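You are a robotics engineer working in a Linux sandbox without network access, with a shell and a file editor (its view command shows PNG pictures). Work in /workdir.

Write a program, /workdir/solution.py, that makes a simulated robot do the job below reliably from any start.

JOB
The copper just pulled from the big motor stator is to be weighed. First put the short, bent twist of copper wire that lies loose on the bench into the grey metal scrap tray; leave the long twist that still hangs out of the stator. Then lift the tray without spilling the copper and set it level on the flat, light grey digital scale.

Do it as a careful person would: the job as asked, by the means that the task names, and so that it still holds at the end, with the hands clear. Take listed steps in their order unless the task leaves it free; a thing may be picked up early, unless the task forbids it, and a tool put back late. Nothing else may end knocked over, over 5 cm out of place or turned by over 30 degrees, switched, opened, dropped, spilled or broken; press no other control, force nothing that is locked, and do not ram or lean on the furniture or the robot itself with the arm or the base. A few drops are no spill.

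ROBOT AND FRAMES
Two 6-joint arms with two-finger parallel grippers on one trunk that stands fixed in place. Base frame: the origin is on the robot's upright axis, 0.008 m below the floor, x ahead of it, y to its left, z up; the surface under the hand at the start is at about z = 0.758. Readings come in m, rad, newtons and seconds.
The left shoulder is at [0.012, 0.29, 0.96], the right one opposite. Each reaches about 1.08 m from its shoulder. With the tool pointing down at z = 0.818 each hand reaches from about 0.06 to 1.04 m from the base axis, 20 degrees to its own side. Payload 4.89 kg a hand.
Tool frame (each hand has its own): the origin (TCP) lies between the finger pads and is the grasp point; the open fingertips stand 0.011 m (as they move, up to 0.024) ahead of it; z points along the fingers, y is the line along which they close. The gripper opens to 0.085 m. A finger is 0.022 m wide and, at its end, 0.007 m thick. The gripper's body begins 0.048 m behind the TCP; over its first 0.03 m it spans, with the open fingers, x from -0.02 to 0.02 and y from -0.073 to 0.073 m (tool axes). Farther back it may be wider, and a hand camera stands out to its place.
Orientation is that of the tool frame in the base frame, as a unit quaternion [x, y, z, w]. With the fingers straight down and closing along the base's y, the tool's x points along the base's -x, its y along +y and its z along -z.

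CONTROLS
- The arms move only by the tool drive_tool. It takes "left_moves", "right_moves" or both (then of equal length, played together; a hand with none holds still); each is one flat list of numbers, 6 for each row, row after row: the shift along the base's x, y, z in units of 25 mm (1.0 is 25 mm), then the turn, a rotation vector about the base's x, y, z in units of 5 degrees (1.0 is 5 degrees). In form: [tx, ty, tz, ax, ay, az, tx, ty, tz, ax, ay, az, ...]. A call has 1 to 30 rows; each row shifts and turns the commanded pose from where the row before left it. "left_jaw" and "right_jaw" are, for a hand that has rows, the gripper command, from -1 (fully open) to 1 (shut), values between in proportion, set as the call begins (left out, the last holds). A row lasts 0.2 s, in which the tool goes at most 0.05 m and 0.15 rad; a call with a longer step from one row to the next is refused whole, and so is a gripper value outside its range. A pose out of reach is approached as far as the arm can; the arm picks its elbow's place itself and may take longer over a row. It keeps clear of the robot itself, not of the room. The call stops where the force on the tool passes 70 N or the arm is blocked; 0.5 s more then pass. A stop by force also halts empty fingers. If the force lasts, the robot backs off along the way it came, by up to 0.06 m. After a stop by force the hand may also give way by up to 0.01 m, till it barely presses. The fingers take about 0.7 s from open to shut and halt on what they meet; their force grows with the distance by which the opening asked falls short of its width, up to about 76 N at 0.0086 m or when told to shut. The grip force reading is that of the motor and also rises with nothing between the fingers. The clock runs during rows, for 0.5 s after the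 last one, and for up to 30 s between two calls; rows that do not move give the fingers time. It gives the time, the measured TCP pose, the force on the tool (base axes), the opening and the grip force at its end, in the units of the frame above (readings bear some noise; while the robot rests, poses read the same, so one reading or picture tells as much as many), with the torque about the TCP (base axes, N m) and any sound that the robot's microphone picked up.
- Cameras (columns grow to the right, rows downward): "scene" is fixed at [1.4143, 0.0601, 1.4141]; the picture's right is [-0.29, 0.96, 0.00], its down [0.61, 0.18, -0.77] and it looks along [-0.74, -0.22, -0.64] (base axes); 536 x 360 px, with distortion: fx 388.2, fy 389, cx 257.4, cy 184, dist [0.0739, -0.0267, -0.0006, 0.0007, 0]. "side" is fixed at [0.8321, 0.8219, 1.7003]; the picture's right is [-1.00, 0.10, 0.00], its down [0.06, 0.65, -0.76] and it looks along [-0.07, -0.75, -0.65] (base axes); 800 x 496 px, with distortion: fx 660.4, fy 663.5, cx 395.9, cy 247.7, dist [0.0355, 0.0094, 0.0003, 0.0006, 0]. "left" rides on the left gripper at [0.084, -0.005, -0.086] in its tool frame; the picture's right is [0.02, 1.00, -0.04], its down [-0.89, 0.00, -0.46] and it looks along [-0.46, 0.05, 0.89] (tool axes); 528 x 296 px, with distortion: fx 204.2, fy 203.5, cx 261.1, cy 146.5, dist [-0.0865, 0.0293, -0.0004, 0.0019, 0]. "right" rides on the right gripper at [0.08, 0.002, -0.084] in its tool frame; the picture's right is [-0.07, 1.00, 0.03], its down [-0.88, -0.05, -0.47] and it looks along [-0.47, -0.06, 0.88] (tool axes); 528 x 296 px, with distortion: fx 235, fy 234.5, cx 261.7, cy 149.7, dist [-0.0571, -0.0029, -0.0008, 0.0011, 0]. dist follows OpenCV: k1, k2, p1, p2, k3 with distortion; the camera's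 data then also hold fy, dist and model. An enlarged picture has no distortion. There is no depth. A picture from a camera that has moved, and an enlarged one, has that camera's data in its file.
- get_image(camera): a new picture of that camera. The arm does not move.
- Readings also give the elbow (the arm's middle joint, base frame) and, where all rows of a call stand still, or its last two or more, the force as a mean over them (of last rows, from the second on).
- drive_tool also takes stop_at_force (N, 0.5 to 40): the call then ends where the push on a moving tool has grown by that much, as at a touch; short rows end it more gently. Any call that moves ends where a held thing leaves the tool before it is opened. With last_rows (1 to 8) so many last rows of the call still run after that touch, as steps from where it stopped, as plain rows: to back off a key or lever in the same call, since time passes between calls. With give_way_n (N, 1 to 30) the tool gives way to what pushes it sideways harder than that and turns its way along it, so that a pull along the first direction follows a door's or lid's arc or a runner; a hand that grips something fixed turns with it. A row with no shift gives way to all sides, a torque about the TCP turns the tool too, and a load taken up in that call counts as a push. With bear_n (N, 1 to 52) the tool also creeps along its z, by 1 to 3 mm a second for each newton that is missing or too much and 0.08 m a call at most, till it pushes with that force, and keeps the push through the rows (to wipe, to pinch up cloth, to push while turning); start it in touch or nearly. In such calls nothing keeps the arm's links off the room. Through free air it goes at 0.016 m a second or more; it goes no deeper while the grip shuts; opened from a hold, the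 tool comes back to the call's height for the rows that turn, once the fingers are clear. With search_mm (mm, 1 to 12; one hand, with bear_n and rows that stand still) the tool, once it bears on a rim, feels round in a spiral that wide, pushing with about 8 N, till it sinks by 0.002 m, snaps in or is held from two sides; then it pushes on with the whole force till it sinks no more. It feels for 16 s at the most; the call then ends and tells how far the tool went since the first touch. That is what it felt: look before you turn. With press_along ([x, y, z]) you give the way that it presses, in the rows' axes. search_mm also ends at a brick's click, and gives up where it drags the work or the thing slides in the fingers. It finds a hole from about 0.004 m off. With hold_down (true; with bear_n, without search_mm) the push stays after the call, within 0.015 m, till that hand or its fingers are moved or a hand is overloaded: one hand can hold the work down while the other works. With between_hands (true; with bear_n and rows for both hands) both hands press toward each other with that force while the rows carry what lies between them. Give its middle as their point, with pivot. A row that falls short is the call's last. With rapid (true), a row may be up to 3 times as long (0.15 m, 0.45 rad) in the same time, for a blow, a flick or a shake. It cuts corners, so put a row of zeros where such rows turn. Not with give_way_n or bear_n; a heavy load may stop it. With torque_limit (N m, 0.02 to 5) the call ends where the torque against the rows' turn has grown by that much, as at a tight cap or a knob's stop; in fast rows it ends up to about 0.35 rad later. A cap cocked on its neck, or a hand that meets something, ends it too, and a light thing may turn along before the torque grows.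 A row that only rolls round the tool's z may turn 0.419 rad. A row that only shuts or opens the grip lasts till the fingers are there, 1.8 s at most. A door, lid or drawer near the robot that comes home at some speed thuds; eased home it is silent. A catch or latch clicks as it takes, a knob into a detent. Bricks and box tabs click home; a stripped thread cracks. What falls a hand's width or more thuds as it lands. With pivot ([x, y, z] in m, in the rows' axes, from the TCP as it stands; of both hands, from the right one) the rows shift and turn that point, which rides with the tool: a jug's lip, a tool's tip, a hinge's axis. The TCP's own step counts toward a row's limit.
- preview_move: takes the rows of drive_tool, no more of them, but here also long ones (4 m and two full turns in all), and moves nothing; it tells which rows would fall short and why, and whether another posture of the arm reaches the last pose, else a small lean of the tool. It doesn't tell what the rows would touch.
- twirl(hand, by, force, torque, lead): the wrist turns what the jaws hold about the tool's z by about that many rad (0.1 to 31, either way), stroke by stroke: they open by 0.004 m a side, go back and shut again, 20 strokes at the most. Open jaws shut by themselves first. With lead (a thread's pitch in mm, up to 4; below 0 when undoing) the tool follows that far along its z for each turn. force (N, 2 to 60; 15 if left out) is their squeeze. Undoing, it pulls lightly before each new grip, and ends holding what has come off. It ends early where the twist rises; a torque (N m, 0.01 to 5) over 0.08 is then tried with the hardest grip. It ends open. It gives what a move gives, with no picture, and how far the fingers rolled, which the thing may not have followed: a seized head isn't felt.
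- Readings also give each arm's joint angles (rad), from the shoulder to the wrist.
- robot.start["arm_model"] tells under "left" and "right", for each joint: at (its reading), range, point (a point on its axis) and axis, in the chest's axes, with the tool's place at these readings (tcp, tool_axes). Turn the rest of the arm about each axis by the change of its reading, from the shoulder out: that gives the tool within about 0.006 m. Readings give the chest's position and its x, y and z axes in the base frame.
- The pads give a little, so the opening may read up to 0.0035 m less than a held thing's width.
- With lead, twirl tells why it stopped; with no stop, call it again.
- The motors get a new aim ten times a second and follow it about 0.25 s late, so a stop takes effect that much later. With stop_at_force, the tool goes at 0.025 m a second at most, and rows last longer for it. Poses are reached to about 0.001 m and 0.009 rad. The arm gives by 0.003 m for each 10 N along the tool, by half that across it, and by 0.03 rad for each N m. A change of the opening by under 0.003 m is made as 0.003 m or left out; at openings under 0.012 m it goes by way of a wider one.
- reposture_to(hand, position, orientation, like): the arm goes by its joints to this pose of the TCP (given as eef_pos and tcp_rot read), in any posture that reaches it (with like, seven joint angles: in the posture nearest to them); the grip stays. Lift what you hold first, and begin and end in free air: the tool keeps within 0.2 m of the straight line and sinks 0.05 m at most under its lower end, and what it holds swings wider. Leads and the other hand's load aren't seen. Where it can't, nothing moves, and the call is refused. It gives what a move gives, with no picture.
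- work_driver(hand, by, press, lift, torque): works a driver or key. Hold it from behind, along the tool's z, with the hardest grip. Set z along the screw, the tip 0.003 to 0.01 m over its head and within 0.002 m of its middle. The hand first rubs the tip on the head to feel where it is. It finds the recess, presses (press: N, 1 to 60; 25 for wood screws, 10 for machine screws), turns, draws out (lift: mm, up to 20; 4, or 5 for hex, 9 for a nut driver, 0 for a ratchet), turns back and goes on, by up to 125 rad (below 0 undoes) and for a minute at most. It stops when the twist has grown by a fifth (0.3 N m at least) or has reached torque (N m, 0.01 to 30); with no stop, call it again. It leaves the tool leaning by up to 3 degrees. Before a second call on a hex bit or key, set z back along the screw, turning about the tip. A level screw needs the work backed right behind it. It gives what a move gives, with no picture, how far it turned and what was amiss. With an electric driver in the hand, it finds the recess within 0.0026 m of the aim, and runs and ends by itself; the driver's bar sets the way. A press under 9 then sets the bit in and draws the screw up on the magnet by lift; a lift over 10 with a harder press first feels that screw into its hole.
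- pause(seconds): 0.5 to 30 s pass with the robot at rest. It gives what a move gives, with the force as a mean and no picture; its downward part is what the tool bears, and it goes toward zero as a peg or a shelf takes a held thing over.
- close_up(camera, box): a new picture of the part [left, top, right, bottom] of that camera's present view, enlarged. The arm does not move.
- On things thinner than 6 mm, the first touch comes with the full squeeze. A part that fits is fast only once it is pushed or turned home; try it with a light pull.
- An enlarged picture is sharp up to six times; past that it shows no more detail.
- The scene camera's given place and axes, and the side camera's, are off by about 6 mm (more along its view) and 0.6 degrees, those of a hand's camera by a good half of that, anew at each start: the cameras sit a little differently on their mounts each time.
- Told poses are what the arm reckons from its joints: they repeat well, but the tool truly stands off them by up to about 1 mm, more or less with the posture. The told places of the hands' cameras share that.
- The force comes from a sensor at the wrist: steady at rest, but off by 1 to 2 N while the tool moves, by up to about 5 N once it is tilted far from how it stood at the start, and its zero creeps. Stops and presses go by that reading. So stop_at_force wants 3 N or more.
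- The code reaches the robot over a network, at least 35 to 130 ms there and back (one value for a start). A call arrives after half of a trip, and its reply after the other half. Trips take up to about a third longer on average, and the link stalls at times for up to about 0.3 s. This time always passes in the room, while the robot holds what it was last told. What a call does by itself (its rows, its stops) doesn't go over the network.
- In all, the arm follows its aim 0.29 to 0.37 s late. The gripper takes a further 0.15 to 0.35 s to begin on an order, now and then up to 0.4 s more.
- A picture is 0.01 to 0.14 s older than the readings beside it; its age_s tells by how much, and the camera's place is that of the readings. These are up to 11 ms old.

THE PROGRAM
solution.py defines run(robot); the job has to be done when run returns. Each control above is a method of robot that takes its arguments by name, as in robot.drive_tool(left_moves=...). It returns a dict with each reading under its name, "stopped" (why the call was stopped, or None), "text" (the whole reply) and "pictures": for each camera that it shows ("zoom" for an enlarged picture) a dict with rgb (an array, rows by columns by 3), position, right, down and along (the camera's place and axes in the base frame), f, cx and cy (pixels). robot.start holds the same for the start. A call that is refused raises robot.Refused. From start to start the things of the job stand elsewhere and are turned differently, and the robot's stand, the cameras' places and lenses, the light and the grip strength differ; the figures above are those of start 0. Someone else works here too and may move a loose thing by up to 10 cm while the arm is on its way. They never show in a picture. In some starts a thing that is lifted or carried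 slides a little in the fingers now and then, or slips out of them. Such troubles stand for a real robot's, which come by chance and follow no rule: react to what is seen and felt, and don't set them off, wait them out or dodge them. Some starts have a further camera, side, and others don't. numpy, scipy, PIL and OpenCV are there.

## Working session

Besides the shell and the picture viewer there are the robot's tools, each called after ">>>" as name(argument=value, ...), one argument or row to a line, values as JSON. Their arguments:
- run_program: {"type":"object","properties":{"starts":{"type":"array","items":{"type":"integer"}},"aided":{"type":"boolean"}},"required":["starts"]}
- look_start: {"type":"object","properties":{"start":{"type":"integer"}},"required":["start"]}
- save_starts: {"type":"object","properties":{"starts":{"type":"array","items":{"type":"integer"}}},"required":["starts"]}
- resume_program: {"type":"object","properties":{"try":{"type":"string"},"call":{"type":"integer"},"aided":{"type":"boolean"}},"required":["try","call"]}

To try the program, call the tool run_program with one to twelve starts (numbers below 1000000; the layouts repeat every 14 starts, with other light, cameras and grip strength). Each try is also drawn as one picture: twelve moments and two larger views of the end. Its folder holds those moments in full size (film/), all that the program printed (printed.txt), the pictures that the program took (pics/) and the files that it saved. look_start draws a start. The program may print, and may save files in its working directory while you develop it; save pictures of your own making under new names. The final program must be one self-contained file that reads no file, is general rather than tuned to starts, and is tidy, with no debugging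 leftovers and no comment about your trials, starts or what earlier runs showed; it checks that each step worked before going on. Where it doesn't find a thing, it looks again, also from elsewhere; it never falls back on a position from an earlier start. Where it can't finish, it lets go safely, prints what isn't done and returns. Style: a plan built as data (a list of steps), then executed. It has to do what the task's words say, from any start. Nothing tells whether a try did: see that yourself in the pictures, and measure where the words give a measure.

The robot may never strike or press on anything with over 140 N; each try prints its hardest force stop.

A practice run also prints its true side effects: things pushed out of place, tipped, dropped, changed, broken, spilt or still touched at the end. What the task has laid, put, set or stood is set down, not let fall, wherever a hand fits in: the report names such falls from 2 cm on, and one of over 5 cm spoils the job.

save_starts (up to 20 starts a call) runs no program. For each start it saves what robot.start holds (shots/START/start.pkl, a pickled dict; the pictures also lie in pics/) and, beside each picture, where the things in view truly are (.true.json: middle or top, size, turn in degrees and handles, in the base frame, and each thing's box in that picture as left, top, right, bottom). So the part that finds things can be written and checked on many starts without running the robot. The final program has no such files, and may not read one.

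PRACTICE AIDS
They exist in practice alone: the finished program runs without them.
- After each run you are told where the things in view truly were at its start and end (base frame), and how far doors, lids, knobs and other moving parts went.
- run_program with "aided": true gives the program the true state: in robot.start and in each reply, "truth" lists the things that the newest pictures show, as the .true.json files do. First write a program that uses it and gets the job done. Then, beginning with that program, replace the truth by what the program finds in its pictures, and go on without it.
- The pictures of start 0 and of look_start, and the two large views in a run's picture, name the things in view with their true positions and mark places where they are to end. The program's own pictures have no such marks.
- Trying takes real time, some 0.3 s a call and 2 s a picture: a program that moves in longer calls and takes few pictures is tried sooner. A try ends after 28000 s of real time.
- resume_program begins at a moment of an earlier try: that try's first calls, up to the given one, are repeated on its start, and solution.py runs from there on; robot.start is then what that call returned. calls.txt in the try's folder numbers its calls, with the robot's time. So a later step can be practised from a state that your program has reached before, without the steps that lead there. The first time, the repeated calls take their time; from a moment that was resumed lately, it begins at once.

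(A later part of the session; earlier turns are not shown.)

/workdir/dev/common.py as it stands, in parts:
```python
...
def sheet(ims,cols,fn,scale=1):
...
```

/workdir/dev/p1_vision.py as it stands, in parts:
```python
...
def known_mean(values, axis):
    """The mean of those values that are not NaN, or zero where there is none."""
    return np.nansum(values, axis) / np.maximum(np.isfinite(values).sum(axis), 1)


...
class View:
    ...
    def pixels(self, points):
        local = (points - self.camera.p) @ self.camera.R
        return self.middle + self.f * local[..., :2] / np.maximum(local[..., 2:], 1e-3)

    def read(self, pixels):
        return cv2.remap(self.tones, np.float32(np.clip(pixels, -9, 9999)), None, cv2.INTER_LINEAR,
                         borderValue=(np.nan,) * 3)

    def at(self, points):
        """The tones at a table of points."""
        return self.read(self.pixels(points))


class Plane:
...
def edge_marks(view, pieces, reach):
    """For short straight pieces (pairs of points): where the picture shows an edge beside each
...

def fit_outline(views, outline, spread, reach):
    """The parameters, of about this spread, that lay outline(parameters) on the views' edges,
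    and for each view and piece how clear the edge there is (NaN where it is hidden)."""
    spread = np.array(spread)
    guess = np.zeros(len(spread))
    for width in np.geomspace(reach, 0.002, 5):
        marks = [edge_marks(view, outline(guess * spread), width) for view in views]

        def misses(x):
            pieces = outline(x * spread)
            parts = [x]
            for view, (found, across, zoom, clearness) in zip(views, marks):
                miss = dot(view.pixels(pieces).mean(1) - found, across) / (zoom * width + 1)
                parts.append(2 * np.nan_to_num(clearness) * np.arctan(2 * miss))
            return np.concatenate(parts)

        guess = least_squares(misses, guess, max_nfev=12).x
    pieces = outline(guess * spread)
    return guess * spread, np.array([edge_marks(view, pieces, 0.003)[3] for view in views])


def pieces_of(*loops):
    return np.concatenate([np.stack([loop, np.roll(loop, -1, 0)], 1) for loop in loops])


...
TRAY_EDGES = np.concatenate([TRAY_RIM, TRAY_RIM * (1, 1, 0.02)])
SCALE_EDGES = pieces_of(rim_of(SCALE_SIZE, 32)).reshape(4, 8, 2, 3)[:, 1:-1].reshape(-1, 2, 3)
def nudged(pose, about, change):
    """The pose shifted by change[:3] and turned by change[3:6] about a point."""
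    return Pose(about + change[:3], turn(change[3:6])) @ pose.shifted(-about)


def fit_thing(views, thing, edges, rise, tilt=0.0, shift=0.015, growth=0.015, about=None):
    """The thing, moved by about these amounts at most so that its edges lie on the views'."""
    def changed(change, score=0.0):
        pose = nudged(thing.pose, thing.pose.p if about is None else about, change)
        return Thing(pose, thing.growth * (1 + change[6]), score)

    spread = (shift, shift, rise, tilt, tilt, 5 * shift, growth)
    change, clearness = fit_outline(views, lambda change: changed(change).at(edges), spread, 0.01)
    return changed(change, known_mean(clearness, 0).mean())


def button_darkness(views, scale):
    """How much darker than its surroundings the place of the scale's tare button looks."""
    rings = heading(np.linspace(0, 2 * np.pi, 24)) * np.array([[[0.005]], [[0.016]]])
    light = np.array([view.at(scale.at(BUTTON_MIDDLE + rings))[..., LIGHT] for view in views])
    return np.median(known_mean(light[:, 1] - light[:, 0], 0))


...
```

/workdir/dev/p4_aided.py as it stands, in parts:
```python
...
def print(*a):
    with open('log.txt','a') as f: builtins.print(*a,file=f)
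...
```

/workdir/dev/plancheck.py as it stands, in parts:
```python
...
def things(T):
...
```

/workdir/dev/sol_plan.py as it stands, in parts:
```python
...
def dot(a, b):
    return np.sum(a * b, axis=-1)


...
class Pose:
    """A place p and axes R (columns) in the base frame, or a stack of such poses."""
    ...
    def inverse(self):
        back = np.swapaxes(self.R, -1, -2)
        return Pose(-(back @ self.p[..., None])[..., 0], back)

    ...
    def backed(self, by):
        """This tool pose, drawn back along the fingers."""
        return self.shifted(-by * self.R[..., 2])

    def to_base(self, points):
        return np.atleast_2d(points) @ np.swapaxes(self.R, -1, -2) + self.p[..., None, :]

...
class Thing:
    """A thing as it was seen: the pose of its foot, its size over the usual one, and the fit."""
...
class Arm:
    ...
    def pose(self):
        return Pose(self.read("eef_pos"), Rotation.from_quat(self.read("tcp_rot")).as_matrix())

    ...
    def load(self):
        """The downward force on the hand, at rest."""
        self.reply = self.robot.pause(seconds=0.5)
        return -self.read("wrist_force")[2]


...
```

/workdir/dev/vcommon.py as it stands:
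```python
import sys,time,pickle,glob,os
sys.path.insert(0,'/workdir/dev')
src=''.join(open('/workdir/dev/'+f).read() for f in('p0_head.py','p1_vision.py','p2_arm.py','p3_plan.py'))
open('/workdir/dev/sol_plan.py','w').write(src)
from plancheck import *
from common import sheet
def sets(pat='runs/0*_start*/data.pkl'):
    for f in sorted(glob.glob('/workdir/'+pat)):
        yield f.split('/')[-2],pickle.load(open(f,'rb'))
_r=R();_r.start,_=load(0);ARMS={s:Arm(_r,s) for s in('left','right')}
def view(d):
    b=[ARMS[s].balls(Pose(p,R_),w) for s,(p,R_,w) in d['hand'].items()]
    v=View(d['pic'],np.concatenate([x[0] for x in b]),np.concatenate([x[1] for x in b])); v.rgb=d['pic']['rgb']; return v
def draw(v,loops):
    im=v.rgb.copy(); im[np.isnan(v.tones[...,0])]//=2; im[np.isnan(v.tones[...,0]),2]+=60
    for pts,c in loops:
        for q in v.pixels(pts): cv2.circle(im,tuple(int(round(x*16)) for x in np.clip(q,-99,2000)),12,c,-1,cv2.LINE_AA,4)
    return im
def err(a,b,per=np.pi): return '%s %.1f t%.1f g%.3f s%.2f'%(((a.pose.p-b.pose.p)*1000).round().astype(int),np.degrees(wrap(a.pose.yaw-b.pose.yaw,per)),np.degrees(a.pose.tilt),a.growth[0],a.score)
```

```bash
cd /workdir/dev && python3 - <<'E'
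import glob,json,cv2
for f in glob.glob('../runs/00[2-5]*/pics/*zoom*.png')[:8]:
    print(f,cv2.imread(f).shape,{k:v for k,v in json.load(open(f[:-4]+'.json')).items() if k in('f','cx','cy','box','age_s')})
s=open('p1_vision.py').read()
a=s.index('def fit_outline');b=s.index('def pieces_of')
s=s[:a]+'''def fit_outline(views, outline, spread):
    """The parameters, of about this spread, that lay outline(parameters) on the views' edges,
    and for each view and piece how clear the edge there is (NaN where it is hidden)."""
    def marks_at(x, reach):
        pieces = outline(x * spread)
        return [edge_marks(view, pieces, reach) for view in views]

    def promise(x, reach):
        return sum(np.nansum(marks[3]) for marks in marks_at(x, reach)) - 0.3 * x @ x

    def misses(x, marks, reach):
        pieces = outline(x * spread)
        parts = [x]
        for view, (found, across, zoom, clearness) in zip(views, marks):
            miss = dot(view.pixels(pieces).mean(1) - found, across) / (zoom * reach + 1)
            parts.append(2 * np.nan_to_num(clearness) * np.arctan(2 * miss))
        return np.concatenate(parts)

    def refined(x):
        for reach in (0.008, 0.005, 0.003, 0.002):
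            x = least_squares(misses, x, args=(marks_at(x, reach), reach), max_nfev=8).x
        return x

    spread = np.array(spread)
    guesses = np.random.default_rng(0).normal(size=(60, len(spread))) * (spread > 0)
    guesses = [np.zeros(len(spread))] + sorted(guesses, key=lambda x: -promise(x, 0.005))[:3]
    best = max(map(refined, guesses), key=lambda x: promise(x, 0.002))
    return best * spread, np.array([marks[3] for marks in marks_at(best, 0.003)])


'''+s[b:]
s=s.replace("changed(change).at(edges), spread, 0.01)","changed(change).at(edges), spread)")
s=s.replace('''def button_darkness''','''def true_camera(view, pieces):
    """Where the camera of this view truly is, by edges whose places are known."""
    def outline(change):
        return (view.camera @ nudged(view.camera, view.camera.p, change).inverse()).to_base(pieces)

    change, clearness = fit_outline([view], outline, (0.006,) * 3 + (0.009,) * 3)
    return Thing(nudged(view.camera, view.camera.p, change), np.ones(3), known_mean(clearness, 0).mean())


def button_darkness''')
open('p1_vision.py','w').write(s)
E
cat > v5.py <<'E'
from vcommon import *
from multiprocessing import Pool
def job(a):
    n,D=a; out=[];ims=[]
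    if not any(d['tag']=='mid' for d in D): return n,[]
    T=[d for d in D if d['tag']=='hover'][0]['T']; tray,scale,twist,stator,z=things(T)
    t=time.time()
    G={(d['tag'],d['cam']):d for d in D}
    cams={}
    for c in('scene','side'):
        if ('first',c) in G:
            cams[c]=true_camera(view(G['first',c]),np.concatenate([tray.at(TRAY_EDGES),scale.at(SCALE_EDGES)])); out.append('%s %.2f'%(c,cams[c].score))
    side=[d for d in D if d['tag']=='wall'][0]['cam']
    d=G.get(('closed',side)); g=Pose(*d['hand'][side][:2]) if d else Pose(*G['wall',side]['hand'][side][:2]).backed(-.07)
    hold=tray.pose.inverse()@g
    for tag in('mid','end'):
        h=Pose(*G[tag,side]['hand'][side][:2]); pred=Thing(h@hold.inverse(),np.ones(3),0)
        for cs in (['scene'],list(cams)):
            V=[]
            for c in cs: v=view(G[tag,c]); v.camera=cams[c].pose; V.append(v)
            f=fit_thing(V,pred,TRAY_EDGES,0.01,0.06,0.003,0,about=h.p); tt=G[tag,'scene']['T']['copper scrap tray']
            out.append(('\n    ' if cs==['scene'] else '')+'%s %s tilt %.1f/%d low %.0f s%.2f'%(tag,((f.at(np.array([0,0,.0275]))[0]-tt['centre'])*1000).round(),np.degrees(f.pose.tilt),tt['tilt'],1000*(f.at(TRAY_EDGES)[...,2].min()-tt['foot_top_z'][0]),f.score))
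            if cs==['scene'] and len(ims)<2: ims.append(draw(V[0],[(f.at(TRAY_EDGES[:,0]),(0,255,0))]))
    return n+' '+' | '.join(out)+' %.0fs'%(time.time()-t),ims
if __name__=='__main__':
    res=Pool(2).map(job,list(sets()))
    for r in res:print(r[0])
    sheet([r[1][i%2] for i,r in enumerate(res) if r[1]],4,'a.png',0.68)
E
python3 v5.py
```

```text
../runs/002_start0/pics/011_zoom.png (357, 536, 3) {'f': 391.8, 'cx': 262.3, 'cy': 182.2, 'age_s': 0.035}
../runs/002_start0/pics/008_zoom.png (296, 528, 3) {'f': 280.0, 'cx': 260.0, 'cy': 134.6, 'age_s': 0.024}
../runs/002_start0/pics/012_zoom.png (499, 800, 3) {'f': 2554.1, 'cx': 1039.2, 'cy': -123.7, 'age_s': 0.016}
../runs/002_start0/pics/010_zoom.png (357, 536, 3) {'f': 1742.2, 'cx': 501.9, 'cy': 330.4, 'age_s': 0.018}
../runs/003_start0/pics/023_zoom.png (296, 528, 3) {'f': 200.3, 'cx': 262.9, 'cy': 149.1, 'age_s': 0.023}
../runs/003_start0/pics/007_zoom.png (296, 528, 3) {'f': 200.3, 'cx': 262.9, 'cy': 149.1, 'age_s': 0.02}
../runs/003_start0/pics/009_zoom.png (296, 528, 3) {'f': 200.3, 'cx': 262.9, 'cy': 149.1, 'age_s': 0.022}
../runs/003_start0/pics/014_zoom.png (296, 528, 3) {'f': 200.3, 'cx': 262.9, 'cy': 149.1, 'age_s': 0.035}
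006_start10 scene 0.80 | side 0.87 | 
    mid [ 2. -1. -0.] tilt 8.9/9 low 0 s0.54 | mid [ 1. -1.  1.] tilt 9.3/9 low 1 s0.55 | 
    end [  25. -114.   21.] tilt 3.3/9 low 30 s0.15 | end [  23. -113.   22.] tilt 6.2/9 low 21 s0.19 3s
006_start11 scene 0.82 | side 0.79 | 
    mid [-0.  1.  1.] tilt 1.1/1 low 2 s0.51 | mid [-0. -1. -0.] tilt 0.9/1 low 1 s0.83 | 
    end [1. 2. 1.] tilt 1.2/1 low 1 s0.50 | end [ 0. -0. -0.] tilt 1.1/1 low 1 s0.79 2s
006_start3 scene 0.69 | side 0.82 | 
    mid [-1.  0.  1.] tilt 0.5/1 low 4 s0.56 | mid [-1.  0.  1.] tilt 1.2/1 low 2 s0.71 | 
    end [-1. -1.  1.] tilt 0.4/1 low 4 s0.52 | end [-0. -0.  1.] tilt 0.6/1 low 3 s0.78 2s
010_start1 scene 0.79 | side 0.78 | 
    mid [0. 1. 1.] tilt 0.7/0 low 1 s0.44 | mid [ 1.  0. -0.] tilt 0.4/0 low 1 s0.77 | 
    end [1. 1. 1.] tilt 0.6/0 low 1 s0.53 | end [ 1. -0.  1.] tilt 0.8/0 low 1 s0.77 2s
010_start12 scene 0.79 | side 0.73 | 
    mid [-0. -1.  2.] tilt 0.6/0 low 1 s0.59 | mid [ 0. -1.  1.] tilt 0.5/0 low 1 s0.71 | 
    end [-2. -1.  1.] tilt 0.5/0 low 1 s0.49 | end [ 0. -0.  1.] tilt 0.4/0 low 2 s0.75 2s
010_start13 scene 0.91 | side 0.82 | 
    mid [-6. -6. 11.] tilt 2.9/7 low 22 s0.59 | mid [-4. -6. 10.] tilt 1.7/7 low 24 s0.47 | 
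    end [ 0. -2.  3.] tilt 8.8/9 low 4 s0.78 | end [ 0. -1.  1.] tilt 9.0/9 low 2 s0.76 2s
010_start2 scene 0.70 | side 0.82 | 
    mid [-1.  0.  2.] tilt 0.6/1 low 3 s0.53 | mid [-0.  1.  2.] tilt 0.7/1 low 3 s0.65 | 
    end [-1. -0.  1.] tilt 0.9/0 low 0 s0.44 | end [-0. -0.  1.] tilt 0.6/0 low 2 s0.70 2s
010_start24 scene 0.90 | side 0.77 | 
    mid [ 2. -2.  3.] tilt 0.9/1 low 3 s0.72 | mid [ 0. -0.  1.] tilt 0.8/1 low 1 s0.73 | 
    end [ 4. -4.  7.] tilt 1.6/1 low 4 s0.81 | end [ 1. -1.  3.] tilt 1.4/1 low 0 s0.73 2s
010_start25 scene 0.83 | side 0.88 | 
    mid [2. 1. 1.] tilt 1.1/2 low 3 s0.42 | mid [1. 1. 3.] tilt 1.0/2 low 5 s0.61 | 
    end [  5.   1. -10.] tilt 6.4/2 low -28 s0.34 | end [0. 2. 4.] tilt 1.5/2 low 4 s0.45 2s
010_start4 scene 0.83 | side 0.82 | 
    mid [0. 1. 2.] tilt 7.9/8 low 4 s0.45 | mid [-0.  2.  3.] tilt 8.1/8 low 6 s0.51 | 
    end [-4.  2. 20.] tilt 1.0/9 low 38 s0.35 | end [ 0. -1.  2.] tilt 8.2/9 low 4 s0.43 2s
010_start5
010_start6 scene 0.85 | side 0.85 | 
    mid [ -6. -27.  18.] tilt 2.9/0 low 12 s0.34 | mid [ -5. -29.  24.] tilt 2.7/0 low 19 s0.30 | 
    end [-45. -53.  41.] tilt 4.0/0 low 29 s0.21 | end [-44. -50.  69.] tilt 9.7/0 low 46 s0.22 2s
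010_start7 scene 0.86 | side 0.78 | 
    mid [-1.  0.  2.] tilt 0.9/1 low 1 s0.46 | mid [-1. -1.  1.] tilt 1.0/1 low 0 s0.54 | 
    end [-1.  1.  1.] tilt 1.3/1 low 1 s0.42 | end [-1. -1. -1.] tilt 1.3/1 low -1 s0.50 2s
010_start8 scene 0.81 | side 0.89 | 
    mid [ 0. -1.  2.] tilt 0.4/0 low 3 s0.49 | mid [ 0. -1.  2.] tilt 0.3/0 low 4 s0.74 | 
    end [ 1. -1.  1.] tilt 0.5/0 low 2 s0.46 | end [1. 0. 2.] tilt 0.1/0 low 4 s0.69 2s
010_start9 scene 0.75 | side 0.88 | 
    mid [ 1. -0.  2.] tilt 6.4/7 low 5 s0.73 | mid [0. 0. 1.] tilt 6.3/7 low 4 s0.69 | 
    end [-3. -0. 16.] tilt 3.8/7 low 20 s0.57 | end [ 0. -1.  0.] tilt 7.2/7 low 1 s0.69 2s
```

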